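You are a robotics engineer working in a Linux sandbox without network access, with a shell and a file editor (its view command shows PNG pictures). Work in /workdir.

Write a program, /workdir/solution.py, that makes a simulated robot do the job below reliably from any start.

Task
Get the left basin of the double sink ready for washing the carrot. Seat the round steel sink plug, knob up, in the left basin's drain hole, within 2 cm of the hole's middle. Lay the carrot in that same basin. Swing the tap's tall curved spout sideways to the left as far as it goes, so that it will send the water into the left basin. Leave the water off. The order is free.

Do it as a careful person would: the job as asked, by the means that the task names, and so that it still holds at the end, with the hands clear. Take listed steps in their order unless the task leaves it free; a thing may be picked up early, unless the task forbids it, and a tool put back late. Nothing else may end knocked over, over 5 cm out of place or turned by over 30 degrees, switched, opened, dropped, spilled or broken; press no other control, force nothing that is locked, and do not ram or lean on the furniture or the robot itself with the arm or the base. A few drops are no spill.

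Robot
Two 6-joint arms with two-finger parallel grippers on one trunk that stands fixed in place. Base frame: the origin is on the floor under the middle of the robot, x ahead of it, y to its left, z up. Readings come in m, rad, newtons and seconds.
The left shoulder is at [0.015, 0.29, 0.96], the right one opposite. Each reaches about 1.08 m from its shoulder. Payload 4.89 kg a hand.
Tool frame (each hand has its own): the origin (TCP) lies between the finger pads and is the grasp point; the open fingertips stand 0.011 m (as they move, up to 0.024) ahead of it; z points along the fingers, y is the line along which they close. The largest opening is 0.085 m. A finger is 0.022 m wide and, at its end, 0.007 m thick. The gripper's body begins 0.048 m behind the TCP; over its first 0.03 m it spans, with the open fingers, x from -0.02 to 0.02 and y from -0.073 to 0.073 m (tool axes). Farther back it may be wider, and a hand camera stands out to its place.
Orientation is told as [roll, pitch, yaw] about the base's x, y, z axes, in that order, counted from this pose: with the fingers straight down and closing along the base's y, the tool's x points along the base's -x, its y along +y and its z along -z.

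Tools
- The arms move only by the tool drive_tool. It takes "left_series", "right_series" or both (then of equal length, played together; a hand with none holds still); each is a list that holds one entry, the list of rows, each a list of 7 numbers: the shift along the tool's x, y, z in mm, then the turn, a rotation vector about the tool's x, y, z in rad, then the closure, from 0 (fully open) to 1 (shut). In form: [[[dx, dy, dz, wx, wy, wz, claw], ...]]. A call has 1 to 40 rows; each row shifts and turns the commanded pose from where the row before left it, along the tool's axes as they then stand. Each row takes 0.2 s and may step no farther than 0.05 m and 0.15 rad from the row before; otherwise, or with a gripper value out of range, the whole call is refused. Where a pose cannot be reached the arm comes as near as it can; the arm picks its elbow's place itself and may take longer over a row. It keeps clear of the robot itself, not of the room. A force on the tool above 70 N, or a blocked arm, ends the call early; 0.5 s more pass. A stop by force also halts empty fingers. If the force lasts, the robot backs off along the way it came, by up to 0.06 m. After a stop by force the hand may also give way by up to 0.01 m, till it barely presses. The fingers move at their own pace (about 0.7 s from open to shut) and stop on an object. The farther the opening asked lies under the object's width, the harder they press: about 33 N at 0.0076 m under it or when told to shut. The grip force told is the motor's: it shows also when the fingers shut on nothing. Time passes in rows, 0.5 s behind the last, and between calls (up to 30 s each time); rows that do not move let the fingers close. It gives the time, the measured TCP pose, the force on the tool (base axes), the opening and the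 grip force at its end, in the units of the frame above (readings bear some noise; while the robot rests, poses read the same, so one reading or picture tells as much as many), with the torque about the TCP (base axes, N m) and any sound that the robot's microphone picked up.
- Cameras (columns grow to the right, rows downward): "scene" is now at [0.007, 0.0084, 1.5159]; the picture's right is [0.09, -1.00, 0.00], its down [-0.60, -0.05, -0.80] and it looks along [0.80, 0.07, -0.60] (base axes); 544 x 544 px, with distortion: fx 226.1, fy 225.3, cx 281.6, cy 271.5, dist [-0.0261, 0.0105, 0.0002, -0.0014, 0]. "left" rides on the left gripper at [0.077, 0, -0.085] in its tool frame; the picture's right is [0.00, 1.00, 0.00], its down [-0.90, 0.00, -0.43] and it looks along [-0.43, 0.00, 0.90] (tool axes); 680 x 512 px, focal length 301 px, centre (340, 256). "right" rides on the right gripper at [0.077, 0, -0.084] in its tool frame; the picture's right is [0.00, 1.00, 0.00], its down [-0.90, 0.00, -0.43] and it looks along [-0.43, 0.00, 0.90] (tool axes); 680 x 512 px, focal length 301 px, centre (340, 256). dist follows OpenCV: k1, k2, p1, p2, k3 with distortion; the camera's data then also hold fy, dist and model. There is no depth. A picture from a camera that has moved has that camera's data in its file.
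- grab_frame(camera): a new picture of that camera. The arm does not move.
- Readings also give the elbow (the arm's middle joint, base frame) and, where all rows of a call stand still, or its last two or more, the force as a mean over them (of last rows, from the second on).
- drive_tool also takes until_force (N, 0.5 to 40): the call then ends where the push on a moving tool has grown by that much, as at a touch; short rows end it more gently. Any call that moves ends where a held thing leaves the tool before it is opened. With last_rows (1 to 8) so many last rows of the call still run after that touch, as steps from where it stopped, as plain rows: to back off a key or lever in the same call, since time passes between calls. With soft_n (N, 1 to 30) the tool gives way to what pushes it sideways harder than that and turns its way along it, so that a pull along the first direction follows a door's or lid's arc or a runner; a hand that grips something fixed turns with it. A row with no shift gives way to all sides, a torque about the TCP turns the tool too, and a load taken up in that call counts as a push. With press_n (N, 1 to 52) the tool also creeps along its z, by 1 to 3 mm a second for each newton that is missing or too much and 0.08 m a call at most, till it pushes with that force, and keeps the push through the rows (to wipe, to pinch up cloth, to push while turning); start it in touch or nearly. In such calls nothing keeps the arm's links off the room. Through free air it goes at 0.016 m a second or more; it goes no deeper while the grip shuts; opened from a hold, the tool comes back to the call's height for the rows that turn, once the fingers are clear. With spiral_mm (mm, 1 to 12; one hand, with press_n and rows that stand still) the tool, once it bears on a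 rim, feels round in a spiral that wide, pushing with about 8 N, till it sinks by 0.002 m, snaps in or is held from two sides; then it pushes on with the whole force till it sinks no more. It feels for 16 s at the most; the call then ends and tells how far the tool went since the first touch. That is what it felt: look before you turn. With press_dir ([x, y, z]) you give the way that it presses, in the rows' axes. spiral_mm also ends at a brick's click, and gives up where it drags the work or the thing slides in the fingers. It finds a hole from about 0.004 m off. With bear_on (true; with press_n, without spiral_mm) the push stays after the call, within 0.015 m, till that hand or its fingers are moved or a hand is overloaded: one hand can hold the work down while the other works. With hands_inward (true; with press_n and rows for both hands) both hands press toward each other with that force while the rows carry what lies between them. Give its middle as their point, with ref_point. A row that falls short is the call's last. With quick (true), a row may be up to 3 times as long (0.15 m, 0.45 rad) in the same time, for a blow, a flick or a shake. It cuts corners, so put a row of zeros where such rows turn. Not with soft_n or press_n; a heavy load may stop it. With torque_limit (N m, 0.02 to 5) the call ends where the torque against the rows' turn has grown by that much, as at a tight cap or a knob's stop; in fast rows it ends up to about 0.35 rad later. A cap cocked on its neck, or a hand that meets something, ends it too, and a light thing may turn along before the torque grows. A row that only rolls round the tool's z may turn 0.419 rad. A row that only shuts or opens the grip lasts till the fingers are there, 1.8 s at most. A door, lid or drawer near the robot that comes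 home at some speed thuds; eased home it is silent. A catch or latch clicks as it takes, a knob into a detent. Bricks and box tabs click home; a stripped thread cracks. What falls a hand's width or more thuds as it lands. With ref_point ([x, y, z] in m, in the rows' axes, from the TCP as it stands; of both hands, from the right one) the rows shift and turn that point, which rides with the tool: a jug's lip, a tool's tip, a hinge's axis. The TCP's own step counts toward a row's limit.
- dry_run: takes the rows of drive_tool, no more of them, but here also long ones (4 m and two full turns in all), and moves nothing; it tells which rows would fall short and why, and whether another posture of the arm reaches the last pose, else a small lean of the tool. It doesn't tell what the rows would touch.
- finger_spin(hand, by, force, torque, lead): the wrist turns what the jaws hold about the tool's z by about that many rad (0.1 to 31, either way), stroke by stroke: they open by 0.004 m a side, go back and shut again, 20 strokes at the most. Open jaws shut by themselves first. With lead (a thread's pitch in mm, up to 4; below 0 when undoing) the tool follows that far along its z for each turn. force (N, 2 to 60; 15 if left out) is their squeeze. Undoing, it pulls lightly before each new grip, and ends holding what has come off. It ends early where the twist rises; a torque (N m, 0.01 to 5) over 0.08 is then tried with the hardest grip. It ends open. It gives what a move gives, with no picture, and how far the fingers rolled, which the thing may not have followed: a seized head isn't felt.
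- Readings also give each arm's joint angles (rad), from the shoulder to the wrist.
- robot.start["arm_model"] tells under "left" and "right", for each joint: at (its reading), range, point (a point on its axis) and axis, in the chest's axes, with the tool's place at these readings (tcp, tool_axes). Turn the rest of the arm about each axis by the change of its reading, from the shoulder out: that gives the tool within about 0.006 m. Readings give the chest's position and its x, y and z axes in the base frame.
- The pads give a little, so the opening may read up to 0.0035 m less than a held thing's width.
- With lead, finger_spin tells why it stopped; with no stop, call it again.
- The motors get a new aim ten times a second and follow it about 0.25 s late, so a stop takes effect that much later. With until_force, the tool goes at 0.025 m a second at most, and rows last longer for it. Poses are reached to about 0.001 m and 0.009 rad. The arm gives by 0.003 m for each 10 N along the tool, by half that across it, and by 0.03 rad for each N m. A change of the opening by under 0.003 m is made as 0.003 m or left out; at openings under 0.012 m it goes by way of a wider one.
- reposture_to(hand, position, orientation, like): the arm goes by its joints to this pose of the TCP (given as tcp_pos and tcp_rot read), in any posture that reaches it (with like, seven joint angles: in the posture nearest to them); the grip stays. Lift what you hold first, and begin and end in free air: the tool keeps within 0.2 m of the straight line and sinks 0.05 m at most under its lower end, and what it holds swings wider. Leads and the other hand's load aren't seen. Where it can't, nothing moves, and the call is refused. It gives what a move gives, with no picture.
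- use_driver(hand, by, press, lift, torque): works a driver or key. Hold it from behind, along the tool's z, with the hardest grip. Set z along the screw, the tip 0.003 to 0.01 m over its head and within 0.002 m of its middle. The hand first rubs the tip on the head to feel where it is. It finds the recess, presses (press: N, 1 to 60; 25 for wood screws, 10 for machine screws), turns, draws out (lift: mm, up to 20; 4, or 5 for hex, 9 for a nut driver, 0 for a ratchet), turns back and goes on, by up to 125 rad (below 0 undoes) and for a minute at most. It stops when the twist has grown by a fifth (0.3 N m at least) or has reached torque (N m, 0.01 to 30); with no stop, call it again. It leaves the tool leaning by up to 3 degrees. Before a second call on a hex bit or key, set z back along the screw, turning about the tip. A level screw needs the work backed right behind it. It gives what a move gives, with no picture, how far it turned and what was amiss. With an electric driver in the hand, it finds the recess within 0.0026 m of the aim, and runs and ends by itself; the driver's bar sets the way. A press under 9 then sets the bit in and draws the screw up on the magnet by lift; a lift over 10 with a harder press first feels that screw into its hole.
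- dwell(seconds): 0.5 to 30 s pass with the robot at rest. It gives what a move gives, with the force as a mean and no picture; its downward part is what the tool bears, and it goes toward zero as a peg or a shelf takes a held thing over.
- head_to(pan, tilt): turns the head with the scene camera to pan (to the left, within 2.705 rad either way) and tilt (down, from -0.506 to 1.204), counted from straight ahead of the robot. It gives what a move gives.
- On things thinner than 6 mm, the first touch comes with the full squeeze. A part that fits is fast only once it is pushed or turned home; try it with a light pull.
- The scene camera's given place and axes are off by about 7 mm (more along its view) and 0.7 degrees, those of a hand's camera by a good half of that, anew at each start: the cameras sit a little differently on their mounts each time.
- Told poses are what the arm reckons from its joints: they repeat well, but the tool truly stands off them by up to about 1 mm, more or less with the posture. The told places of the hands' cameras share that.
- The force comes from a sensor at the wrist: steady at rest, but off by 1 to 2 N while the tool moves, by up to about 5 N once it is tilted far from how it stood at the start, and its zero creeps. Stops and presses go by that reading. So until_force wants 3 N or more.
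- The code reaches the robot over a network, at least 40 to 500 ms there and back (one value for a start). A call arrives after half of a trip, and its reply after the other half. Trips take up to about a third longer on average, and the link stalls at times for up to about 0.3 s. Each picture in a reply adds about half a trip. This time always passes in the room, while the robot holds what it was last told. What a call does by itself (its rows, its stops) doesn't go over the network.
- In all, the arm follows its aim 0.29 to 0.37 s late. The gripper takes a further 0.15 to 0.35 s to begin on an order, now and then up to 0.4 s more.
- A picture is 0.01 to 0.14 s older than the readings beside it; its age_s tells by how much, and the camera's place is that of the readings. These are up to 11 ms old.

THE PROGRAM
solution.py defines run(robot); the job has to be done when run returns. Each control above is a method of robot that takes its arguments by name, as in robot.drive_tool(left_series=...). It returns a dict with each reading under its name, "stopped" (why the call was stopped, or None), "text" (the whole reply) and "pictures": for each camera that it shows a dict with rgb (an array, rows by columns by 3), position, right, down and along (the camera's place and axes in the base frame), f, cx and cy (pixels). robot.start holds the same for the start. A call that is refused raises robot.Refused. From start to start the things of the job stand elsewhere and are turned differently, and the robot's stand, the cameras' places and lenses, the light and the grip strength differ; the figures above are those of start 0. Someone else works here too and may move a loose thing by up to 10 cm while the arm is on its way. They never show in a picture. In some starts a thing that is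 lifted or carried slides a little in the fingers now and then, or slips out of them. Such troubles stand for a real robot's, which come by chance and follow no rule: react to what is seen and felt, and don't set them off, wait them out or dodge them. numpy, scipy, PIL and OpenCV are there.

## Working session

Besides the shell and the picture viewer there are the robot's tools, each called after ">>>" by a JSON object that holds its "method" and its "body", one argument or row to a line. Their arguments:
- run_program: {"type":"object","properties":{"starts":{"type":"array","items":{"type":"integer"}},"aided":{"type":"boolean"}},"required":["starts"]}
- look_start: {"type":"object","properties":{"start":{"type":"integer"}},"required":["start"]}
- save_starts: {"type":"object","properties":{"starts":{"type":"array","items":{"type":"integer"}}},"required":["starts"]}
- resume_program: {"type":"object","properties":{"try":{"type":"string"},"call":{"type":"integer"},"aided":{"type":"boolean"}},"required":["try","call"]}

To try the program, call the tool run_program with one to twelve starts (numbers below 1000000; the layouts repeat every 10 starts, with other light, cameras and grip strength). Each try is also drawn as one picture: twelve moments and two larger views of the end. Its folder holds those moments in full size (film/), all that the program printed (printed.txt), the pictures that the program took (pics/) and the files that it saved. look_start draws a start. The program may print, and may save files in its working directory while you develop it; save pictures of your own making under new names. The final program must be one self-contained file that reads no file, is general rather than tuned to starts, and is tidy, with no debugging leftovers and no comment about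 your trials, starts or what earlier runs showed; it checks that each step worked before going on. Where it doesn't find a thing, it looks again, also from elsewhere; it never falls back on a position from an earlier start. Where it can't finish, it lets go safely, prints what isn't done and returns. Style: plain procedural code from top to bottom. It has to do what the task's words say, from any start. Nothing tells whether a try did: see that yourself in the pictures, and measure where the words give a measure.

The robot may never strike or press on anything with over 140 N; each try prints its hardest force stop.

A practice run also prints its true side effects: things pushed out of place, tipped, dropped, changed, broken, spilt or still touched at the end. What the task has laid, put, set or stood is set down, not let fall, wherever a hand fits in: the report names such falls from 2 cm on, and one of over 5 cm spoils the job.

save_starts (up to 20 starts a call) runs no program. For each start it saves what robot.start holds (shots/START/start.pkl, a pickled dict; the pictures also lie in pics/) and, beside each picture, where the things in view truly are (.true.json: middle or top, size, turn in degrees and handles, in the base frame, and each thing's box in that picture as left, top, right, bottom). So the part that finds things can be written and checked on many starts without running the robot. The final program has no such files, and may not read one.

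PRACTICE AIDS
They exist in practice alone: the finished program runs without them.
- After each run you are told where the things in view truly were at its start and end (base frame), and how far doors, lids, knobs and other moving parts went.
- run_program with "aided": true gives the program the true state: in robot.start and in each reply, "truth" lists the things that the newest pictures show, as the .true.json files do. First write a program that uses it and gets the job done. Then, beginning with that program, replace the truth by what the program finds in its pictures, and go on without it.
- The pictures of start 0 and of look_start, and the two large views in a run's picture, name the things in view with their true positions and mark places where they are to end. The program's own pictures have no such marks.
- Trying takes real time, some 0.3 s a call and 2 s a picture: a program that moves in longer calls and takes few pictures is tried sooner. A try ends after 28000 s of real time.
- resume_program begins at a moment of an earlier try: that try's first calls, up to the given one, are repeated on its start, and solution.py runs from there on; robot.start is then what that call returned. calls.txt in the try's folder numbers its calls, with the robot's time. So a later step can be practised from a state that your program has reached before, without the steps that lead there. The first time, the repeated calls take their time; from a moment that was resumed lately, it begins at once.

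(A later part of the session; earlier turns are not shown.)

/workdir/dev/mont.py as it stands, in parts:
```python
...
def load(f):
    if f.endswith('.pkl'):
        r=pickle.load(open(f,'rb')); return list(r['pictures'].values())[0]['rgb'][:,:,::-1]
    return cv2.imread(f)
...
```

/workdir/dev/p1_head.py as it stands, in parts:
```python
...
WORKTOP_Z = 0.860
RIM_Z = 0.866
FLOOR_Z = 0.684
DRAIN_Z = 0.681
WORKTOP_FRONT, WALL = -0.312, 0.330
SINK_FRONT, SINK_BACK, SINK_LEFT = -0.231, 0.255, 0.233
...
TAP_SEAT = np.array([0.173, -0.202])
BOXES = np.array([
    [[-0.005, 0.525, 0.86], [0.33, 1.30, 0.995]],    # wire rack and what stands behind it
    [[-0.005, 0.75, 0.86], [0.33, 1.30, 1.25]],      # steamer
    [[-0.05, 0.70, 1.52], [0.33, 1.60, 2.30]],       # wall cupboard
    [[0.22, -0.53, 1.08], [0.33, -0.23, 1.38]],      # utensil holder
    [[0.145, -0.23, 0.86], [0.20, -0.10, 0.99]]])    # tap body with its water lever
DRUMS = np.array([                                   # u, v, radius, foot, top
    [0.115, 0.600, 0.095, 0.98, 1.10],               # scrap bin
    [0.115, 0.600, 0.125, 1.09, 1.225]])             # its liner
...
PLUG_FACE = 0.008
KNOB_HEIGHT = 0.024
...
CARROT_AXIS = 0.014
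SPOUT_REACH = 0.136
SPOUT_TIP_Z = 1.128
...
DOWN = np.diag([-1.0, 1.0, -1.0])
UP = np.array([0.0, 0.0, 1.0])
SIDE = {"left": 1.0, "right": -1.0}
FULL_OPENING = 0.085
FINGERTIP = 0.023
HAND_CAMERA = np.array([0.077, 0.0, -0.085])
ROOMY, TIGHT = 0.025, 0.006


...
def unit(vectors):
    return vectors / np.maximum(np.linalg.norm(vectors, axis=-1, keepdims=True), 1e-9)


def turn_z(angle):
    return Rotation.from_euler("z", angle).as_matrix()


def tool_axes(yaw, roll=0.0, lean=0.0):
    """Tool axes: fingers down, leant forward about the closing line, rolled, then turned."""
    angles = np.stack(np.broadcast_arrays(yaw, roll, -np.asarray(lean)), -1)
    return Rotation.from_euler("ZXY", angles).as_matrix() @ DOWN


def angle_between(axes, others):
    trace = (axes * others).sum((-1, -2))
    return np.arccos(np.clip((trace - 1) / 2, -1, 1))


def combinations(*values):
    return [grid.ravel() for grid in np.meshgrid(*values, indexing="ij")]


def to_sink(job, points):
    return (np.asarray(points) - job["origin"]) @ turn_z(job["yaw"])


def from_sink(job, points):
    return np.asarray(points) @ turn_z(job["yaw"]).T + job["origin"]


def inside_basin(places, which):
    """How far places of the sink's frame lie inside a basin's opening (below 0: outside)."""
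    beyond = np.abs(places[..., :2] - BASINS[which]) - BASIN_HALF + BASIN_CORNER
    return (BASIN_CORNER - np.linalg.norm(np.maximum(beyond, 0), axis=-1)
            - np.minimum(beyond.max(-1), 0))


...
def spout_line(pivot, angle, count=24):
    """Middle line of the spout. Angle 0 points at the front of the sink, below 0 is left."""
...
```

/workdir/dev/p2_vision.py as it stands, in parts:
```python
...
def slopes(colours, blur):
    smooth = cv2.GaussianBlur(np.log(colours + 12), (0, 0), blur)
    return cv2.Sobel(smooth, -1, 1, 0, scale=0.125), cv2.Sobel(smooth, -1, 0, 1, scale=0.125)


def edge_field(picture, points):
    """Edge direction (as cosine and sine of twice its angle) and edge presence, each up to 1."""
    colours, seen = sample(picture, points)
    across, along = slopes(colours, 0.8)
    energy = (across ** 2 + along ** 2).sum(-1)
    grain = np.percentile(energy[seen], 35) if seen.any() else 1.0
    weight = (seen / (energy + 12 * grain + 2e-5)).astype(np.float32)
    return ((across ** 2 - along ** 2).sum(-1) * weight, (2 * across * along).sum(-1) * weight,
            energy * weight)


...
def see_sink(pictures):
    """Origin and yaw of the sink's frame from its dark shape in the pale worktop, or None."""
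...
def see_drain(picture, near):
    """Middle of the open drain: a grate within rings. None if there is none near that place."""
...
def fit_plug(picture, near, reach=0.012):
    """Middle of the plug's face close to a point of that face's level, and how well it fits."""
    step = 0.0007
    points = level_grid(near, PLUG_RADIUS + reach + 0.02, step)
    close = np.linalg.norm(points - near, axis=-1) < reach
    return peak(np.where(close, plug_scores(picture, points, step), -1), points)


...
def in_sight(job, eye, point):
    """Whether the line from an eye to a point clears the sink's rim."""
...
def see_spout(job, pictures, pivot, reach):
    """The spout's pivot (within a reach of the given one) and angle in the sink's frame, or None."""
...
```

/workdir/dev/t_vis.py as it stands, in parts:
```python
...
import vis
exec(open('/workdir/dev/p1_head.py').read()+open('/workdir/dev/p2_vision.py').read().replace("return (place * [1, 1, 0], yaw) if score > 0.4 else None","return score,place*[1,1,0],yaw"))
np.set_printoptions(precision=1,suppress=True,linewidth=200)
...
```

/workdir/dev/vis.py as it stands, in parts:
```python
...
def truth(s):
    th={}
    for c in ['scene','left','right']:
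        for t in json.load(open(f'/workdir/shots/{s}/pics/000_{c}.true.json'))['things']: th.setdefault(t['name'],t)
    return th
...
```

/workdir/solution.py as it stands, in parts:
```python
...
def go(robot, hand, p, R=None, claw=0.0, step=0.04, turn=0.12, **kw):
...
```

```bash
cd /workdir; python3 - <<'E'
s=open('dev/p2_vision.py').read()
s=s.replace('''    across, along = slopes(colours, 0.8)
    energy''','''    across, along = (slope - cv2.medianBlur(slope, 5) * 0 - cv2.GaussianBlur(slope, (0, 0), 4) for slope in slopes(colours, 0.8))
    energy''').replace(" - cv2.medianBlur(slope, 5) * 0","")
open('dev/p2_vision.py','w').write(s)
E
python3 dev/t_vis.py | grep -v -E "sd|med"
cat > dev/p3_plan.py <<'E'
# ---------------------------------------------------------------- clearance and paths

def room_gap(job, points):
    """Distance from points to the nearest part of the room, the spout and the things at rest."""
    places = to_sink(job, points)
    u, v, z = np.moveaxis(places, -1, 0)
    inside = np.maximum(inside_basin(places, 0), inside_basin(places, 1))
    narrowing = 0.015 * np.clip((RIM_Z - z) / (RIM_Z - FLOOR_Z), 0, 1)
    free = np.maximum(inside - narrowing, WORKTOP_FRONT - 0.05 - u)
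    on_sink = (u > SINK_FRONT - 0.01) & (v < SINK_LEFT + 0.01)
    above = z - np.where(on_sink, RIM_Z, WORKTOP_Z)
    gap = np.where(above > 0, np.hypot(above, np.maximum(free, 0)), np.maximum(free, above))
    gap = np.minimum(gap, np.minimum(z - FLOOR_Z, WALL - u))
    for low, high in BOXES:
        beyond = np.maximum(low - places, places - high)
        gap = np.minimum(gap, np.linalg.norm(np.maximum(beyond, 0), axis=-1) + np.minimum(beyond.max(-1), 0))
    for mid_u, mid_v, radius, foot, top in DRUMS:
        out, over = np.hypot(u - mid_u, v - mid_v) - radius, np.maximum(foot - z, z - top)
        gap = np.minimum(gap, np.hypot(np.maximum(out, 0), np.maximum(over, 0))
                         + np.minimum(np.maximum(out, over), 0))
    for place, radius in job["obstacles"]:
        gap = np.minimum(gap, np.linalg.norm(points - place, axis=-1) - radius)
    return gap


def arm_spheres(job, hand, position, axes):
    """Spheres round the links for tool poses, their radii, and the slack within the joints' reach."""
    arm, side = job["arms"][hand], SIDE[hand]
    ahead = axes[..., 2]
    wrist3 = position - arm["tool"] * ahead
    flat = (wrist3 - arm["shoulder"]) * [1, 1, 0]
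    distance = np.maximum(np.linalg.norm(flat, axis=-1), arm["offset"] + 1e-3)
    heading = np.arctan2(flat[..., 1], flat[..., 0]) + side * np.arcsin(arm["offset"] / distance)
    leftward = np.stack([-np.sin(heading), np.cos(heading), 0 * heading], -1)
    inward = -side * leftward
    crossing = np.cross(ahead, leftward)
    wrist2 = wrist3 - arm["wrist"] * unit(crossing)
    wrist1 = wrist2 - arm["offset"] * inward
    line = wrist1 - arm["shoulder"]
    span = np.linalg.norm(line, axis=-1, keepdims=True)
    part = np.clip((arm["upper"] ** 2 - arm["fore"] ** 2 + span ** 2) / (2 * span), -arm["upper"], arm["upper"])
    elbow = (arm["shoulder"] + part * unit(line)
             + np.sqrt(arm["upper"] ** 2 - part ** 2) * np.cross(unit(line), leftward))
    spin = np.arccos(np.clip((np.cross(unit(crossing), ahead) * axes[..., 1]).sum(-1), -1, 1))
    forward = (line * np.cross(leftward, UP)).sum(-1)
    slack = np.min([2 * (arm["upper"] + arm["fore"] - 0.001 - span[..., 0]), span[..., 0] - 0.14,
                    forward - 0.02, 0.1 * (2.7 - spin), 0.2 * (np.linalg.norm(crossing, axis=-1) - 0.4)], 0)
    links = [(arm["shoulder"] + 0.138 * inward, elbow + 0.138 * inward, 0.06, 4),
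             (elbow, wrist1, 0.043, 8),
             (wrist1 - 0.02 * inward, wrist2, 0.042, 4),
             (wrist2, wrist3, 0.042, 3),
             (wrist3 - 0.045 * ahead, position - 0.11 * ahead, 0.041, 6)]
    middles = [start + (end - start) * share for start, end, _, count in links for share in np.linspace(0, 1, count)]
    radii = [radius for _, _, radius, count in links for _ in range(count)]
    return np.stack(middles, -2), np.array(radii), slack


def clearance(job, hand, position, axes, opening, load=None, at_work=False):
    """Least gap between the arm in each pose and the room. At work, the fingers may come close."""
    middles, radii, slack = arm_spheres(job, hand, position, axes)
    gap = np.minimum(slack, (room_gap(job, middles) - radii).min(-1))
    pad, knuckle = opening / 2 + 0.004, 0.045 + 0.1 * opening
    parts = np.array([[0, pad, 0.008, 0.012], [0, -pad, 0.008, 0.012],
                      [0, pad + 0.004, -0.02, 0.016], [0, -pad - 0.004, -0.02, 0.016],
                      [0, knuckle, -0.062, 0.021], [0, -knuckle, -0.062, 0.021],
                      [0.08, 0, -0.098, 0.022], [-0.04, 0, -0.107, 0.028]])
    gaps = room_gap(job, position[..., None, :] + parts[:, :3] @ np.swapaxes(axes, -1, -2)) - parts[:, 3]
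    if at_work:
        gaps[..., :2] += 0.024
        gaps[..., 2:4] += 0.008
    gap = np.minimum(gap, gaps.min(-1))
    if load is not None:
        points = position[..., None, :] + load[..., :3] @ np.swapaxes(axes, -1, -2)
        gap = np.minimum(gap, (room_gap(job, points) - load[..., 3]).min(-1))
    return gap


def squeeze_cost(gap):
    """Nothing for a roomy pose, more for a tight one, without end for one that doesn't fit."""
    return np.where(gap < TIGHT, np.inf, 3 * (np.maximum(ROOMY - gap, 0) / (ROOMY - TIGHT)) ** 2)


def between(start, end, shares):
    """Poses at shares of the straight way between poses."""
    (here, here_axes), (there, there_axes) = start, end
    turn = Rotation.from_matrix(np.swapaxes(here_axes, -1, -2) @ there_axes).as_rotvec()
    turns = turn[..., None, :] * shares[:, None]
    axes = Rotation.from_rotvec(turns.reshape(-1, 3)).as_matrix().reshape(*turns.shape, 3)
    return here[..., None, :] + (there - here)[..., None, :] * shares[:, None], here_axes[..., None, :, :] @ axes


def find_path(job, hand, start, goal, opening, load=None):
    """The shortest chain of straight legs with room for the whole arm, or None."""
    shoulder = job["arms"][hand]["shoulder"]
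    nodes = [start, goal]
    for position, axes in (start, goal):
        home = unit((shoulder - position) * [1, 1, 0])
        nodes += [(position - 0.08 * axes[:, 2], axes), (position + [0, -0.1, 0.02], axes),
                  (position + 0.12 * home + 0.02 * UP, axes)]
        nodes += [(position * [1, 1, 0] + height * UP + back * home, axes)
                  for height in (0.94, 1.02, 1.2) if height > position[2] for back in (0, 0.05, 0.1)]
    middle_axes = between(start, goal, np.array([0.5]))[1][0]
    for axes in (start[1], middle_axes, goal[1]) + ((DOWN,) if load is None else ()):
        nodes += [(np.array([0.42, 0.2 * SIDE[hand], height]), axes) for height in (0.98, 1.2)]
    positions, axes = (np.array(part) for part in zip(*nodes))
    own = clearance(job, hand, positions, axes, opening, load)
    keep = (own > TIGHT) | (np.arange(len(own)) < 2)
    positions, axes, own = positions[keep], axes[keep], own[keep]
    first, second = np.triu_indices(len(own), 1)
    shares = np.linspace(0, 1, 28)
    gaps = clearance(job, hand, *between((positions[first], axes[first]), (positions[second], axes[second]), shares),
                     opening, load)
    # A leg may be as tight as the end that it must start from or reach.
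    excuse = np.where(np.arange(len(own)) < 2, np.maximum(ROOMY - 0.005 - own, 0), 0)
    gaps += np.maximum(excuse[first, None] * (1 - shares) ** 0.5, excuse[second, None] * shares ** 0.5)
    costs = np.zeros((len(own), len(own)))
    costs[first, second] = (np.linalg.norm(positions[first] - positions[second], axis=-1) + 0.02
                            + 0.1 * angle_between(axes[first], axes[second]) + squeeze_cost(gaps.min(-1)))
    lengths, previous = shortest_path(np.where(np.isfinite(costs), costs, 0), directed=False,
                                      indices=0, return_predecessors=True)
    if not np.isfinite(lengths[1]):
        return None
    chain = [1]
    while previous[chain[0]] > 0:
        chain.insert(0, previous[chain[0]])
    return [(positions[index], axes[index]) for index in chain]


E
cat > dev/t_plan.py <<'E'
import sys,time; sys.path.insert(0,'/workdir/dev')
import vis,kin
exec(''.join(open(f'/workdir/dev/{f}.py').read() for f in ['p1_head','p2_vision','p3_plan']))
np.set_printoptions(precision=3,suppress=True,linewidth=200)
d=vis.pickle.load(open('/workdir/shots/0/start.pkl','rb'))
for h in SIDE:
    m=d['arm_model'][h]; p=np.array(m['point']); a=np.array(m['axis']); t=np.array(m['tcp'])
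    def perp(v,ax): return np.linalg.norm(v-ax*(v@ax))
    print(h,p[0],perp(p[3]-p[1],a[1]),perp(p[4]-p[3],a[1]),(p[5]-p[0])@a[1],perp(p[6]-p[5],a[6]),abs((t-p[5])@a[6]))
job={'origin':np.array([.557,-.032,0]),'yaw':0,'obstacles':[],'arms':{h:dict(shoulder=np.array([.06,.42*SIDE[h],.96]),upper=.425,fore=.392,offset=.134,wrist=.1,tool=.242) for h in SIDE}}
for h,p,a in [('left',[.6,.2,.9],(.5,.3,.3)),('right',[.6,-.2,1.1],(-.4,0,1.))]:
    R=tool_axes(*a); q,e=kin.ik(d['arm_model'][h],np.array(p),R,d['arm_model'][h]['at'])
    M,r,s=arm_spheres(job,h,np.array(p),R)
    print(R[:,2],e,kin.fk(d['arm_model'][h],q)[2][3:6].ravel(),'\n',M[[4,11,15]].ravel(),s)
E
python3 dev/t_plan.py
```

```text
12 left [ nan  nan  nan 14.  28.5 -6.   1.8]
15 scene [ 53.8 -25.   -1.7  22.5  28.3 -35.8   4.2]
17 scene [58.3 21.  15.  24.9  1.5 25.8  0.4]
62 scene [ 64.2 -23.3  10.   10.    2.5 -14.7   3.6]
0.635333776473999 0.36485767364501953 0.05545401573181152
sink n [60 60 60 60] 
 min [66.2 -9.  -4.  -0.8] 
 max [77.1 11.  10.   0.2]
scene n [60 60 60 60 60 60 60] 
 min [ 46.1 -25.  -17.1   2.9   1.5 -35.8  -4.4] 
 max [71.  21.4 15.  47.8 58.6 25.8  5. ]
left n [59 59 59 58 58 58 58] 
 min [  30.3   -7.3   -9.3    0.2  -20.2  -11.7 -176.4] 
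 max [ 74.9   8.3   9.3 121.4  60.6  12.5   4.1]
right n [50 50 50 58 58 58 58] 
 min [ 30.9 -12.1 -18.3   1.2  -3.  -16.6 -88.6] 
 max [ 70.7   9.6  16.4 125.2  67.9  19.    6.8]
left [0.06 0.42 0.  ] 0.4249870869058073 0.3920162367908201 -0.13401496 0.09999959252824105 0.24206546999999998
right [ 0.06 -0.42  0.  ] 0.4249765149981288 0.39199934948848025 0.13398448000000002 0.09997523824679325 0.24195391000000002
[ 0.124  0.389 -0.913] 7.843043676664013e-05 [0.215 0.36  1.351 0.516 0.258 1.122 0.475 0.138 1.122] 
 [0.217 0.367 1.351 0.518 0.265 1.122 0.475 0.138 1.122] 0.10253974944939886
[ 0.775 -0.328 -0.54 ] 6.248642141545679e-07 [ 0.106 -0.393  1.382  0.401 -0.264  1.158  0.35  -0.148  1.158] 
 [ 0.108 -0.399  1.382  0.403 -0.271  1.158  0.35  -0.148  1.158] 0.07856063502176336
```

```bash
cd /workdir; cat >> dev/p3_plan.py <<'E'
def body_of(thing):
    """Spheres (x, y, z, radius) that fill a thing where it lies."""
    if thing["kind"] == "plug":
        ring = [[0.032 * np.cos(a), 0.032 * np.sin(a), 0, 0.008] for a in np.arange(8) * np.pi / 4]
        spheres = np.array(ring + [[0, 0, KNOB_HEIGHT - PLUG_FACE, 0.009]])
    else:
        spheres = np.array([[x, 0, 0, 0.0135 + 0.06 * x] for x in np.linspace(-0.10, 0.045, 7)])
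    return np.c_[spheres[:, :3] @ turn_z(thing["yaw"]).T + thing["place"], spheres[:, 3]]


def mark_obstacles(job, but=None):
    """Note the spout and the loose things as obstacles, but for the one that is handled."""
    spheres = [body_of(thing) for kind, thing in job["things"].items() if thing and kind != but]
    if job["spout"] and but != "spout":
        line = from_sink(job, spout_line(job["spout"]["pivot"], job["spout"]["angle"], 16))
        spheres.append(np.c_[line, np.full(len(line), 0.016)])
    job["obstacles"] = [(sphere[:3], sphere[3]) for group in spheres for sphere in group]


def grip_point(thing):
    return thing["place"] + (KNOB_HEIGHT - PLUG_FACE) * UP * (thing["kind"] == "plug")


def grasps_of(job, hand, thing):
    """Grasps that fit, cheapest first. They lean only as far as the room makes them."""
    leans = np.radians([0, 8, -8, 15, -15, 25, -25, 35, -35, 45, -45])
    if thing["kind"] == "plug":
        yaws, rolls, leans = combinations(TURNS, [0.0], leans)
        headroom, half_width = KNOB_HEIGHT - PLUG_FACE - 0.0035, 0.015
    else:
        yaws, rolls, leans = combinations(thing["yaw"] + np.array([0, np.pi]), np.radians([0, 10, -10, 20, -20]), leans)
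        headroom, half_width = CARROT_AXIS - 0.002, 0.021
    axes = tool_axes(yaws, rolls, leans)
    drop = np.abs(axes[:, 2, :])
    bite = (headroom - 0.009 * drop[:, 0] - half_width * drop[:, 1]) / drop[:, 2]
    positions = grip_point(thing) - (FINGERTIP - bite)[:, None] * axes[..., 2]
    opening = OPENING[thing["kind"]]
    gaps = np.min([clearance(job, hand, positions + shift, axes, opening, at_work=True)
                   for shift in (0, -HOVER * axes[..., 2], LIFT * UP)], 0)
    costs = (squeeze_cost(np.where(bite > 0.003, gaps, 0)) + 2 * np.abs(leans) + 2.5 * np.abs(rolls)
             + 0.15 * angle_between(axes, hand_pose(job, hand)[1]) + 0.8 * (hand != job["hand"]))
    return [{"cost": costs[i], "hand": hand, "pose": (positions[i], axes[i]), "lean": leans[i],
             "twist": yaws[i] - thing["yaw"], "depth": FINGERTIP - bite[i]}
            for i in np.argsort(costs) if np.isfinite(costs[i])]


def resting_places(job, kind, spot):
    """Grip points and yaws for a thing at a spot of the worktop or, with no spot, in the basin."""
    yaws = np.tile(TURNS, 2)
    along = np.stack([np.cos(yaws), np.sin(yaws), 0 * yaws], -1)
    middle = job["drain"] if spot is None else from_sink(job, [*spot, WORKTOP_Z])
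    if kind == "plug":
        return np.tile(middle + KNOB_HEIGHT * UP, (len(TURNS), 1)), TURNS
    beside = np.cross(UP, along) * np.repeat([1, -1], len(TURNS))[:, None] * (0.078 if spot is None else 0)
    return middle + beside + 0.025 * along + (CARROT_AXIS + 0.003 * (spot is None)) * UP, yaws


def plan_transfer(job, thing, spot=None):
    """The cheapest grasp together with a pose to set the thing down in, or None."""
    points, yaws = resting_places(job, thing["kind"], spot)
    body, best = body_of(thing), None
    for grasp in sorted((grasp for hand in SIDE for grasp in grasps_of(job, hand, thing)), key=lambda g: g["cost"]):
        if best and grasp["cost"] >= best["total"]:
            break
        position, grasp_axes = grasp["pose"]
        load = np.c_[(body[:, :3] - position) @ grasp_axes, body[:, 3]]
        axes = tool_axes(yaws + grasp["twist"], 0.0, grasp["lean"])
        positions = points - grasp["depth"] * axes[..., 2]
        gaps = np.minimum(
            clearance(job, grasp["hand"], positions, axes, OPENING[thing["kind"]] - 0.01, at_work=True),
            clearance(job, grasp["hand"], positions + LIFT * UP, axes, 0.03, load))
        costs = squeeze_cost(gaps) + 0.15 * angle_between(axes, grasp_axes) - 3 * np.minimum(gaps, 0.05) + 0.15
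        index = int(np.argmin(costs))
        if np.isfinite(costs[index]) and (best is None or grasp["cost"] + costs[index] < best["total"]):
            best = dict(grasp, total=grasp["cost"] + costs[index], load=load, spot=spot,
                        rest=(positions[index], axes[index]))
    return best


def plan_for(job, thing):
    """Straight into the basin where that is roomy enough, else first to a free spot of the worktop."""
    plans = [plan_transfer(job, thing)]
    if plans[0] and plans[0]["total"] < 2.0:
        return plans[0]
    for spot in FREE_SPOTS:
        place = from_sink(job, [*spot, WORKTOP_Z + (PLUG_FACE if thing["kind"] == "plug" else CARROT_AXIS)])
        onward = plan_transfer(job, dict(thing, place=place, level=WORKTOP_Z))
        plan = onward and np.linalg.norm(place - thing["place"]) > 0.06 and plan_transfer(job, thing, spot)
        if plan:
            plans.append(dict(plan, total=plan["total"] + onward["total"] + 0.3))
    return min(filter(None, plans), key=lambda plan: plan["total"], default=None)


E
cat > dev/p4_steps.py <<'E'
# ---------------------------------------------------------------- motion

def hand_pose(job, hand):
    now = job["now"]
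    return np.array(now[hand + "_tcp_pos"]), Rotation.from_euler("xyz", now[hand + "_tcp_rot"]).as_matrix() @ DOWN


def grip_width(job, hand):
    return job["now"][hand + "_grip_width"]


def drive(job, hand, poses, step=0.03, pause=True, **options):
    """Go through poses in straight legs. False if the robot stopped on the way."""
    claw = 1 - job["opening"][hand] / FULL_OPENING
    (position, axes), rows = hand_pose(job, hand), []
    for goal, goal_axes in poses:
        turn = Rotation.from_matrix(axes.T @ goal_axes).as_rotvec()
        count = int(np.ceil(max(np.linalg.norm(goal - position) / step, np.linalg.norm(turn) / 0.1, 1)))
        if rows and pause:
            rows.append([0.0] * 6 + [claw])
        for share in np.arange(count) / count:
            shift = (goal - position) @ axes @ Rotation.from_rotvec(turn * share).as_matrix()
            rows.append([float(value) for value in (*(1000 * shift / count), *(turn / count), claw)])
        position, axes = goal, goal_axes
    for first in range(0, len(rows), 40):
        job["now"] = job["robot"].drive_tool(**{hand + "_series": [rows[first:first + 40]]}, **options)
        if job["now"]["stopped"]:
            return False
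    return True


def set_fingers(job, hand, opening):
    job["opening"][hand] = opening
    job["now"] = job["robot"].drive_tool(**{hand + "_series": [[[0.0] * 6 + [1 - opening / FULL_OPENING]]]})


def holds(job, hand):
    return job["opening"][hand] == 0 and grip_width(job, hand) > 0.005


def travel(job, hand, goal, load=None):
    """Go to a pose by a free path. False if it isn't reached or the load is lost."""
    opening = max(job["opening"][hand], grip_width(job, hand))
    for attempt in range(4):
        position, axes = hand_pose(job, hand)
        if load is not None and not holds(job, hand):
            return False
        if np.linalg.norm(position - goal[0]) < 0.004 and angle_between(axes, goal[1]) < 0.03:
            return True
        path = attempt < 3 and find_path(job, hand, (position, axes), goal, opening, load)
        if not path:
            return False
        low = min(position[2], goal[0][2]) < RIM_Z
        drive(job, hand, path, 0.02 if low or load is not None else 0.03)


def park(job, hand):
    return travel(job, hand, (np.array([0.32, 0.42 * SIDE[hand], 1.28]), DOWN))


def take_turn(job, hand):
    """Make room for this hand by parking the other."""
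    job["hand"] = hand
    park(job, "right" if hand == "left" else "left")


# ---------------------------------------------------------------- looking

def snap(job, camera):
    job["now"] = job["robot"].grab_frame(camera=camera)
    return job["now"]["pictures"][camera]


def turn_head(job, pan, tilt):
    job["now"] = job["robot"].head_to(pan=float(pan), tilt=float(tilt))


def look_at(job, target, distance, hands=("left", "right"), yaws=TURNS, leans=(0.0, 0.15, 0.3, 0.5)):
    """Bring a hand's camera where it has the target in clear view; its picture, or None."""
    yaws, leans = combinations(yaws, leans)
    axes = tool_axes(yaws, 0.0, leans)
    eyes = target - distance * axes @ unit(np.array([-0.27, 0, 1]))
    positions = eyes - axes @ HAND_CAMERA
    options = []
    for hand in hands:
        gaps = clearance(job, hand, positions, axes, FULL_OPENING) * in_sight(job, eyes, target)
        costs = squeeze_cost(gaps) + np.abs(leans - leans[0]) + 0.4 * np.abs(yaws - yaws[0]) + (hand != hands[0])
        options += [(costs[i], hand, i) for i in np.argsort(costs)[:2] if np.isfinite(costs[i])]
    for _, hand, index in sorted(options):
        take_turn(job, hand)
        job["opening"][hand] = FULL_OPENING
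        if travel(job, hand, (positions[index], axes[index])):
            if grip_width(job, hand) < FULL_OPENING - 0.005:
                set_fingers(job, hand, FULL_OPENING)
            return snap(job, hand)
    return None


def find_sink(job):
    pictures = list(job["now"]["pictures"].values())
    for pan, tilt in ((0.0, 0.75), (-0.4, 0.65), (0.4, 0.65), (None, None)):
        found = see_sink(pictures)
        if found or pan is None:
            break
        turn_head(job, pan, tilt)
        pictures = [snap(job, "scene")]
    if found:
        job["origin"], job["yaw"] = found
    return found is not None


def find_drain(job):
    for distance, yaws in ((0.38, TURNS), (0.28, TURNS), (0.33, TURNS - 0.8), (0.33, TURNS + 0.8)):
        near = from_sink(job, DRAIN_Z * UP)
        picture = look_at(job, near, distance, yaws=yaws)
        job["drain"] = picture and see_drain(picture, near)
        if job["drain"] is not None:
            job["origin"] = job["drain"] * [1, 1, 0]
            return True
    return False


def find_spout(job):
    """Measure the spout from two sides, and from further sides if need be."""
    target = from_sink(job, [*TAP_SEAT, 1.10])
    pictures = []
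    for yaw in (-0.15, 0.4, 0.1, 0.6):
        picture = look_at(job, target, 0.44, ("right",), job["yaw"] + yaw + np.array([0, -0.1, 0.1]), (1.0, 0.8, 1.2))
        pictures += [picture] if picture else []
        found = len(pictures) > 1 and see_spout(job, pictures, TAP_SEAT, 0.04)
        if found:
            job["spout"] = found
            mark_obstacles(job)
            return True
    return False


def see_thing(job, kind, picture):
    return picture and (see_plug if kind == "plug" else see_carrot)(job, picture)


def find_thing(job, kind):
    """Look for a thing from the head, then from above: first where it was last, then all over."""
    mark_obstacles(job)
    thing = see_thing(job, kind, snap(job, "scene"))
    places = [from_sink(job, place) for place in SEARCH_PLACES]
    if job["last seen"].get(kind) is not None:
        places.sort(key=lambda place: np.linalg.norm((place - job["last seen"][kind])[:2]))
    for place in places:
        if thing:
            break
        hands = ("left", "right") if to_sink(job, place)[1] > -0.2 else ("right", "left")
        thing = see_thing(job, kind, look_at(job, place, 0.38, hands)) or see_thing(job, kind, snap(job, "scene"))
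    job["things"][kind] = thing
    return thing


# ---------------------------------------------------------------- handling

def hover_over(job, kind):
    """Bring the open hand over a thing until a close look agrees with the plan; that plan, or None."""
    thing, plan = job["things"][kind] or find_thing(job, kind), None
    for _ in range(6):
        if thing is None:
            return None
        mark_obstacles(job, but=kind)
        plan = plan_for(job, thing)
        if plan is None:
            return None
        hand, (position, axes) = plan["hand"], plan["pose"]
        mark_obstacles(job)
        take_turn(job, hand)
        job["opening"][hand] = OPENING[kind]
        if not travel(job, hand, (position - HOVER * axes[:, 2], axes)):
            return None
        if abs(grip_width(job, hand) - OPENING[kind]) > 0.005:
            set_fingers(job, hand, OPENING[kind])
        seen = job["things"][kind] = see_thing(job, kind, snap(job, hand))
        job["last seen"][kind] = thing["place"]
        if seen is None:
            seen = find_thing(job, kind)
        else:
            shift = seen["place"] - thing["place"]
            turn = (seen["yaw"] - thing["yaw"] + np.pi) % (2 * np.pi) - np.pi
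            if np.linalg.norm(shift) < 0.012 and abs(turn) < 0.12:
                return dict(plan, pose=(position + shift, turn_z(turn) @ axes))
        thing = seen
    return None


def pick_up(job, kind, plan):
    """Go down, grip and lift. False, with the hand open and raised, if nothing sound is held."""
    hand, (position, axes) = plan["hand"], plan["pose"]
    above = (position - HOVER * axes[:, 2], axes)
    job["things"][kind] = None
    mark_obstacles(job)
    drive(job, hand, [(position - 0.04 * axes[:, 2], axes)], 0.015)
    drive(job, hand, [(position, axes)], 0.005, until_force=6)
    if np.linalg.norm(hand_pose(job, hand)[0] - position) < 0.006:
        set_fingers(job, hand, 0.0)
        if GRIP_WIDTHS[kind][0] < grip_width(job, hand) < GRIP_WIDTHS[kind][1]:
            drive(job, hand, [(position + LIFT * UP, axes)], 0.012)
            if holds(job, hand):
                return True
    set_fingers(job, hand, OPENING[kind])
    drive(job, hand, [above], 0.015)
    return False


def set_down(job, kind, plan):
    """Carry the thing, lower it till it touches and let go. False if it was lost on the way."""
    hand, (position, axes) = plan["hand"], plan["rest"]
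    arrived = travel(job, hand, (position + LIFT * UP, axes), plan["load"])
    if arrived and kind == "plug":
        here = hand_pose(job, hand)[0]
        expected = here + plan["depth"] * axes[:, 2] - (KNOB_HEIGHT - PLUG_FACE) * UP
        face, score = fit_plug(snap(job, hand), expected)
        if score > -0.3:
            position = position - (face - expected)
            drive(job, hand, [(position + LIFT * UP, axes)])
    if not arrived:
        position, axes = hand_pose(job, hand)
    job["last seen"][kind] = position
    if holds(job, hand):
        lower(job, hand, position[2] if arrived else FLOOR_Z + 0.03)
    carried = holds(job, hand)
    set_fingers(job, hand, OPENING[kind] - 0.01)
    position, axes = hand_pose(job, hand)
    if carried:
        drive(job, hand, [(position - HOVER * axes[:, 2], axes)], 0.015)
    return arrived and carried


def lower(job, hand, height):
    """Sink till the load bears on something, and press on it more firmly if that is too early."""
    position, axes = hand_pose(job, hand)
    goal = (np.array([*position[:2], height - 0.02]), axes)
    drive(job, hand, [goal], 0.003, until_force=5)
    if holds(job, hand) and hand_pose(job, hand)[0][2] > height + 0.004:
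        drive(job, hand, [goal], 0.002, until_force=10)


def move_thing(job, kind):
    """One attempt to bring a thing to its place in the basin."""
    job["set down"].discard(kind)
    plan = hover_over(job, kind)
    if plan is None:
        job["things"][kind] = None
    elif pick_up(job, kind, plan) and set_down(job, kind, plan) and plan["spot"] is None:
        job["set down"].add(kind)


def lies_right(job, kind):
    thing = job["things"][kind]
    if thing is None or thing["level"] != FLOOR_Z:
        return False
    if kind == "plug":
        return np.linalg.norm((thing["place"] - job["drain"])[:2]) < 0.010
    return inside_basin(to_sink(job, body_of(thing)[:, :3]), 0).min() > 0.015


def check_basin(job):
    """Look into the basin and keep only those things as done that lie right there."""
    for distance in (0.38, 0.28):
        picture = look_at(job, job["drain"], distance)
        for kind in KINDS:
            seen = see_thing(job, kind, picture)
            if kind in job["set down"] or (seen and seen["level"] == FLOOR_Z):
                job["things"][kind] = seen
        if all(job["things"][kind] for kind in job["set down"]):
            break
    job["set down"] = {kind for kind in job["set down"] if lies_right(job, kind)}
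    mark_obstacles(job)


def fill_basin(job):
    attempts = dict.fromkeys(KINDS, 0)
    while True:
        open_kinds = [kind for kind in KINDS if kind not in job["set down"] and attempts[kind] < 7]
        if not open_kinds:
            return
        carrot = job["things"]["carrot"]
        kind = open_kinds[-1] if carrot and carrot["level"] == FLOOR_Z else open_kinds[0]
        attempts[kind] += 1
        move_thing(job, kind)
        if kind in job["set down"]:
            check_basin(job)


def push_pose(job, angle, out=0.0):
    """The shut fingers, pointing at the riser, level with the end of the spout at this angle."""
    pivot, radius = job["spout"]["pivot"], SPOUT_REACH - 0.003 + out
    place = [pivot[0] - radius * np.cos(angle), pivot[1] - radius * np.sin(angle), SPOUT_TIP_Z + 0.022]
    return from_sink(job, place), tool_axes(job["yaw"] + 0.6 * angle, 0.0, 1.0)


def finger_angle(job):
    offset = job["spout"]["pivot"] - to_sink(job, hand_pose(job, "right")[0])[:2]
    return np.arctan2(offset[1], offset[0])


def swing_spout(job):
    """Push the spout round with the side of the shut fingers till it meets its stop."""
    begin = job["spout"]["angle"] + 0.38
    take_turn(job, "right")
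    job["opening"]["right"] = 0.0
    if not travel(job, "right", push_pose(job, begin, 0.07)):
        return False
    set_fingers(job, "right", 0.0)
    angle, firm = begin, False
    if drive(job, "right", [push_pose(job, begin)], 0.005, until_force=6):
        for _ in range(5):
            arc = [push_pose(job, a) for a in np.arange(angle - 0.02, -1.9, -0.02)]
            free = drive(job, "right", arc, 0.004, pause=False, until_force=6)
            firm = not free and abs(finger_angle(job) - angle) < 0.03
            angle = finger_angle(job)
            if firm or free:
                break
        drive(job, "right", [push_pose(job, angle + 0.15)], 0.008)
    drive(job, "right", [push_pose(job, finger_angle(job), 0.08)], 0.015)
    job["spout"]["angle"] = angle - 0.15
    mark_obstacles(job)
    if not find_spout(job):
        return False
    tip = spout_line(job["spout"]["pivot"], job["spout"]["angle"])[-1]
    return firm and abs(job["spout"]["angle"] - (angle - 0.15)) < 0.15 and inside_basin(tip, 0) > 0.01


def measure_arm(model, chest):
    """Link lengths and the shoulder's place, from the robot's own description of an arm."""
    points, axes = np.array(model["point"]), np.array(model["axis"])
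    return {"shoulder": points[0] + chest,
            "upper": np.linalg.norm(np.cross(points[3] - points[1], axes[1])),
            "fore": np.linalg.norm(np.cross(points[4] - points[3], axes[1])),
            "offset": abs((points[5] - points[0]) @ axes[1]),
            "wrist": np.linalg.norm(np.cross(points[6] - points[5], axes[6])),
            "tool": abs((model["tcp"] - points[5]) @ axes[6])}


def new_job(robot):
    start = robot.start
    return {"robot": robot, "now": start, "hand": "left", "opening": dict.fromkeys(SIDE, FULL_OPENING),
            "arms": {hand: measure_arm(start["arm_model"][hand], start["chest position"]) for hand in SIDE},
            "origin": None, "yaw": 0.0, "drain": None, "spout": None, "swung": False, "obstacles": [],
            "things": dict.fromkeys(KINDS), "last seen": {}, "set down": set(), "false plugs": []}


def run(robot):
    job = new_job(robot)
    if find_sink(job):
        for kind in KINDS:
            job["things"][kind] = see_thing(job, kind, robot.start["pictures"]["scene"])
        mark_obstacles(job)
        if find_drain(job) and find_spout(job):
            fill_basin(job)
            job["swung"] = any(swing_spout(job) for _ in range(3))
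        for hand in SIDE:
            park(job, hand)
    print("set down", job["set down"], "swung", job["swung"])
E
python3 - <<'E'
s=open('/workdir/dev/p1_head.py').read()
s=s.replace('''ROOMY, TIGHT = 0.025, 0.006
''','''
# How the job is done.
KINDS = ("plug", "carrot")
OPENING = {"plug": 0.045, "carrot": 0.060}
GRIP_WIDTHS = {"plug": (0.011, 0.020), "carrot": (0.018, 0.038)}
HOVER, LIFT = 0.075, 0.045
ROOMY, TIGHT = 0.025, 0.006
TURNS = np.radians([0] + [sign * degrees for degrees in range(15, 180, 15) for sign in (1, -1)] + [180])
FREE_SPOTS = ([-0.05, 0.35], [-0.17, 0.35], [0.08, 0.33])
SEARCH_PLACES = ([-0.15, 0.38, WORKTOP_Z], [0.15, 0.33, WORKTOP_Z], [0.0, 0.0, FLOOR_Z],
                 [-0.2, 0.65, WORKTOP_Z], [-0.2, 0.0, WORKTOP_Z], [0.0, -0.36, FLOOR_Z])
''')
open('/workdir/dev/p1_head.py','w').write(s)
E
cat > dev/trace.py <<'E'


import pickle as _pk
def _short(v):
    if isinstance(v, np.ndarray): return np.round(v, 4).tolist() if v.size <= 4 else '[..]'
    if isinstance(v, dict): return 'pic' if 'rgb' in v else {k: _short(x) for k, x in v.items() if k not in ('load', 'kind')}
    if isinstance(v, (tuple, list)): return [_short(x) for x in v[:4]]
    if isinstance(v, (float, np.floating)): return round(float(v), 3)
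    if isinstance(v, np.bool_): return bool(v)
    return v
def _wrap(name):
    f = globals()[name]
    def g(job, *a, **k):
        r = f(job, *a, **k)
        if name in ('drive', 'set_fingers'):
            n, h = job['now'], a[0]
            if n['stopped'] or name == 'set_fingers' or k.get('until_force'):
                print('   %.1f' % n['time_s'], name, h, n[h + '_tcp_pos'], n[h + '_contact_force'], 'w', n[h + '_grip_width'], k.get('until_force', ''), (n['stopped'] or '')[:90])
        elif name == 'snap':
            _N[0] += 1
            _pk.dump({'pictures': {a[0]: r}, 'truth': job['now'].get('truth'), 'origin': job['origin'], 'yaw': job['yaw'], 'by': __import__('sys')._getframe(1).f_code.co_name,
                      'pose': hand_pose(job, a[0]) if a[0] in SIDE else None}, open('s%02d.pkl' % _N[0], 'wb'))
        elif name == 'travel':
            if not r: print('   %.1f TRAVEL FAILED' % job['now']['time_s'], a[0], _short(a[1][0]), job['now'][a[0] + '_tcp_pos'])
        else:
            extra = {'find_sink': ('origin', 'yaw'), 'find_drain': ('drain',), 'find_spout': ('spout',), 'check_basin': ('set down',)}.get(name, ())
            print('%.1f' % job['now']['time_s'], 's%02d' % _N[0], name, [x for x in a if isinstance(x, str)], _short(r), [_short(job[e]) for e in extra] or '')
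        return r
    globals()[name] = g
_N = [0]
for _n in ('drive', 'set_fingers', 'snap', 'travel', 'find_sink', 'find_drain', 'find_spout', 'see_thing', 'plan_for', 'pick_up', 'set_down', 'check_basin', 'swing_spout', 'find_thing'):
    _wrap(_n)
E
cat > dev/build.sh <<'E'
#!/bin/bash
cd /workdir/dev; cat p1_head.py p2_vision.py p3_plan.py p4_steps.py > sol.py; cat sol.py "$@" > ../solution.py
E
chmod +x dev/build.sh; dev/build.sh trace.py
cat > dev/t_plan.py <<'E'
import sys,time; sys.path.insert(0,'/workdir/dev')
import vis
from sol import *
np.set_printoptions(precision=3,suppress=True,linewidth=200)
class Rb: pass
for s in range(10):
    r=Rb(); r.start=vis.pickle.load(open(f'/workdir/shots/{s}/start.pkl','rb')); T=vis.truth(s)
    job=new_job(r); job['drain']=np.array([*T['left plug hole']['top'][:2],DRAIN_Z]); job['origin']=job['drain']*[1,1,0]
    job['spout']={'pivot':TAP_SEAT,'angle':.35}
    a=np.radians(T['carrot']['yaw'])
    job['things']={'plug':dict(kind='plug',place=np.array([*T['sink plug']['centre'][:2],.868]),yaw=0,level=WORKTOP_Z),'carrot':dict(kind='carrot',place=np.array([*T['carrot']['centre'][:2],.874])+.025*np.array([np.cos(a),np.sin(a),0]),yaw=a,level=WORKTOP_Z)}
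    for k in KINDS:
        mark_obstacles(job,k); t=time.time(); p=plan_for(job,job['things'][k]); t1=time.time()-t
        if not p: print(s,k,None); continue
        path=find_path(job,p['hand'],(p['pose'][0]+LIFT*UP,p['pose'][1]),(p['rest'][0]+LIFT*UP,p['rest'][1]),.03,p['load']); t2=time.time()-t-t1
        print(s,k,p['hand'],'cost %.2f %.2f lean %.0f'%(p['cost'],p['total'],np.degrees(p['lean'])),'z',p['pose'][1][:,2],'gap %.3f'%clearance(job,p['hand'],*p['pose'],.06,at_work=True),p['spot'],to_sink(job,p['rest'][0]),'yaw %.0f'%np.degrees(np.arctan2(-p['rest'][1][1,0],-p['rest'][1][0,0])),path and [to_sink(job,q[0]) for q in path[:-1]],'%.1f %.1f'%(t1,t2))
        job['things'][k]=dict(job['things'][k],place=job['drain']+PLUG_FACE*UP)
E
python3 dev/t_plan.py
```

```text
0 plug left cost 0.00 0.04 lean 0 z [ 0.  0. -1.] gap 0.038 None [0.    0.    0.716] yaw -0 [array([-0.074,  0.067,  0.94 ])] 0.1 0.5
0 carrot left cost 4.70 5.20 lean 35 z [ 0.552  0.211 -0.807] gap 0.018 [-0.05, 0.35] [-0.086  0.35   0.89 ] yaw -0 [] 0.2 0.3
1 plug left cost 0.00 0.04 lean 0 z [ 0.  0. -1.] gap 0.038 None [0.    0.    0.716] yaw -0 [array([-0.074,  0.067,  0.94 ])] 0.1 0.5
1 carrot left cost 0.60 0.71 lean 0 z [ 0.039  0.169 -0.985] gap 0.021 None [0.061 0.055 0.713] yaw -30 [array([0.061, 0.055, 0.94 ])] 0.0 0.6
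2 plug left cost 0.00 0.04 lean 0 z [ 0.  0. -1.] gap 0.038 None [0.    0.    0.716] yaw -0 [array([-0.074,  0.067,  0.94 ])] 0.1 0.5
2 carrot left cost 0.13 0.20 lean 0 z [ 0.  0. -1.] gap 0.029 None [0.073 0.037 0.709] yaw -45 [array([0.032, 0.067, 0.94 ])] 0.0 0.6
3 plug left cost 0.00 0.04 lean 0 z [ 0.  0. -1.] gap 0.038 None [0.    0.    0.716] yaw -0 [array([-0.074,  0.067,  0.94 ])] 0.1 0.5
3 carrot left cost 1.54 1.72 lean 35 z [ 0.464  0.337 -0.819] gap 0.031 None [-0.071  0.036  0.71 ] yaw 75 [array([-0.071,  0.036,  0.94 ])] 0.0 0.5
4 plug left cost 0.00 0.04 lean 0 z [ 0.  0. -1.] gap 0.038 None [0.    0.    0.716] yaw -0 [array([-0.083,  0.056,  0.94 ])] 0.1 0.4
4 carrot left cost 0.23 0.30 lean 0 z [ 0.  0. -1.] gap 0.029 None [-0.078 -0.025  0.709] yaw -90 [array([-0.117,  0.006,  0.94 ])] 0.0 0.4
5 plug left cost 0.00 0.04 lean 0 z [ 0.  0. -1.] gap 0.038 None [0.    0.    0.716] yaw -0 [array([-0.074,  0.067,  0.94 ])] 0.1 0.4
5 carrot left cost 1.09 1.29 lean -25 z [-0.088  0.413 -0.906] gap 0.031 None [-0.078 -0.031  0.711] yaw -90 [array([-0.111,  0.007,  0.94 ])] 0.0 0.5
6 plug left cost 0.00 0.04 lean 0 z [ 0.  0. -1.] gap 0.038 None [0.    0.    0.716] yaw -0 [array([-0.074,  0.067,  0.94 ])] 0.1 0.4
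6 carrot left cost 0.06 0.14 lean 0 z [ 0.  0. -1.] gap 0.029 None [-0.061 -0.055  0.709] yaw -30 [array([0.007, 0.197, 0.95 ]), array([-0.061, -0.055,  0.834])] 0.0 0.5
7 plug left cost 0.00 0.04 lean 0 z [ 0.  0. -1.] gap 0.038 None [0.    0.    0.716] yaw -0 [array([-0.074,  0.067,  0.94 ])] 0.1 0.4
7 carrot left cost 1.68 1.78 lean 8 z [ 0.366 -0.011 -0.931] gap 0.019 None [-0.081  0.015  0.717] yaw 60 [array([-0.116,  0.051,  0.94 ])] 0.1 0.4
8 plug left cost 0.00 0.04 lean 0 z [ 0.  0. -1.] gap 0.038 None [0.    0.    0.716] yaw -0 [array([-0.078,  0.063,  0.94 ])] 0.1 0.4
8 carrot left cost 0.15 0.22 lean 0 z [ 0.  0. -1.] gap 0.029 None [-0.08   0.017  0.709] yaw 60 [array([-0.117,  0.051,  0.94 ])] 0.0 0.5
9 plug left cost 0.00 0.04 lean 0 z [ 0.  0. -1.] gap 0.038 None [0.    0.    0.716] yaw -0 [array([-0.074,  0.067,  0.94 ])] 0.1 0.5
9 carrot left cost 0.02 0.13 lean 0 z [ 0.  0. -1.] gap 0.027 None [0.044 0.069 0.709] yaw -15 [array([0.004, 0.098, 0.94 ])] 0.0 0.5
```

```bash
cd /workdir; cat > dev/t_p2.py <<'E'
import sys,time; sys.path.insert(0,'/workdir/dev')
import vis
from sol import *
np.set_printoptions(precision=3,suppress=True,linewidth=200)
class Rb: pass
r=Rb(); r.start=vis.pickle.load(open(f'/workdir/shots/0/start.pkl','rb')); T=vis.truth(0)
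job=new_job(r); job['drain']=np.array([*T['left plug hole']['top'][:2],DRAIN_Z]); job['origin']=job['drain']*[1,1,0]
a=np.radians(-173); G=np.array([.769,.418,.874])+.025*np.array([np.cos(a),np.sin(a),0])
for flip in (0,np.pi):
  print('flip',flip)
  for roll in (0,10,20,30,40):
    out=[]
    for lean in (0,15,25,35,45,55,65):
        sg=-1 if flip==0 else 1
        R=tool_axes(a+flip,np.radians(roll*sg),np.radians(lean*sg)); p=G-.015*R[:,2]
        out.append('%4.0f/%3.0f/%3.0f'%tuple(1000*clearance(job,'left',p+s,R,.06,at_work=True) for s in (0,-HOVER*R[:,2],LIFT*UP)))
    print(roll,*out)
E
python3 dev/t_p2.py
```

```text
flip 0
0  -84/-62/-92  -45/-37/-45  -37/-36/-37  -37/-36/-37  -38/-37/-38  -38/-38/-38  -40/-39/-40
10  -80/-67/-95  -44/-41/-45  -36/-38/-36  -33/-34/-33  -30/-31/-30  -27/-28/-27  -26/-26/-26
20  -70/-52/-71  -41/-43/-41  -34/-39/-34  -28/-32/-28  -21/-24/-21  -16/-18/-16  -19/-13/-12
30  -40/-24/-40  -43/-38/-43  -33/-40/-33  -22/-28/-22  -12/-17/-12   -3/ -7/ -3  -28/  0/  3
40  -22/-14/-22  -43/-33/-43  -30/-40/-30  -15/-24/-15   -1/ -8/ -1   -6/  6/ 11  -40/-15/  5
flip 3.141592653589793
0  -84/-62/-92  -45/-25/-45    0/ -6/ -8   12/ -1/ -6   13/  6/ -5   -9/ 20/  2  -33/ -1/ 12
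10  -80/-67/-95  -44/-26/-45    0/ 18/-12   15/ 20/  6   15/ 24/  4   -9/ 30/  4  -32/ -1/  9
20  -70/-52/-71  -31/-11/-35   11/ 24/ -8    4/ 43/ 19   14/ 43/ 15   -9/ 32/ 12  -31/ -1/ 12
30  -40/ -8/-40   -7/ 15/-17   14/ 39/  5   11/ 65/ 29    8/ 54/ 21   -9/ 29/ 23  -29/ -2/ 16
40   -8/ 35/ -9    7/ 46/  5    6/ 58/ 27    4/ 51/ 36    1/ 41/ 29   -9/ 24/ 31  -40/-15/  5
```

```bash
cd /workdir; python3 - <<'E'
s=open('dev/p3_plan.py').read()
s=s.replace("for shift in (0, -HOVER * axes[..., 2], LIFT * UP)], 0)","for shift in (0, -HOVER / 2 * axes[..., 2], -HOVER * axes[..., 2])], 0)")
open('dev/p3_plan.py','w').write(s)
s=open('dev/p4_steps.py').read()
s=s.replace("drive(job, hand, [(position + LIFT * UP, axes)], 0.012)","drive(job, hand, [(position + LIFT * axes[:, 2] / axes[2, 2], axes)], 0.012)")
open('dev/p4_steps.py','w').write(s)
s=open('dev/t_plan.py').read()
s=s.replace("(p['pose'][0]+LIFT*UP,p['pose'][1])","(p['pose'][0]+LIFT*p['pose'][1][:,2]/p['pose'][1][2,2],p['pose'][1])")
open('dev/t_plan.py','w').write(s)
E
dev/build.sh trace.py; python3 dev/t_plan.py | grep carrot
```

```text
0 carrot left cost 3.11 3.61 lean 35 z [ 0.552  0.211 -0.807] gap 0.018 [-0.05, 0.35] [-0.086  0.35   0.89 ] yaw -0 [] 0.2 0.4
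1 carrot left cost 0.60 0.71 lean 0 z [ 0.039  0.169 -0.985] gap 0.021 None [0.061 0.055 0.713] yaw -30 [array([0.061, 0.055, 0.94 ])] 0.0 0.5
2 carrot left cost 0.13 0.20 lean 0 z [ 0.  0. -1.] gap 0.029 None [0.073 0.037 0.709] yaw -45 [array([0.032, 0.067, 0.94 ])] 0.0 0.5
3 carrot left cost 1.35 1.53 lean 35 z [ 0.464  0.337 -0.819] gap 0.031 None [-0.071  0.036  0.71 ] yaw 75 [array([-0.071,  0.036,  0.94 ])] 0.0 0.5
4 carrot left cost 0.23 0.30 lean 0 z [ 0.  0. -1.] gap 0.029 None [-0.078 -0.025  0.709] yaw -90 [array([-0.117,  0.006,  0.94 ])] 0.0 0.4
5 carrot left cost 1.09 1.29 lean -25 z [-0.088  0.413 -0.906] gap 0.031 None [-0.078 -0.031  0.711] yaw -90 [array([-0.111,  0.007,  0.94 ])] 0.0 0.5
6 carrot left cost 0.06 0.14 lean 0 z [ 0.  0. -1.] gap 0.029 None [-0.061 -0.055  0.709] yaw -30 [array([0.007, 0.197, 0.95 ]), array([-0.061, -0.055,  0.834])] 0.0 0.5
7 carrot left cost 1.61 1.72 lean 8 z [ 0.366 -0.011 -0.931] gap 0.019 None [-0.081  0.015  0.717] yaw 60 [array([-0.116,  0.051,  0.94 ])] 0.1 0.4
8 carrot left cost 0.15 0.22 lean 0 z [ 0.  0. -1.] gap 0.029 None [-0.08   0.017  0.709] yaw 60 [array([-0.117,  0.051,  0.94 ])] 0.0 0.5
9 carrot left cost 0.02 0.13 lean 0 z [ 0.  0. -1.] gap 0.027 None [0.044 0.069 0.709] yaw -15 [array([0.004, 0.098, 0.94 ])] 0.0 0.5
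```

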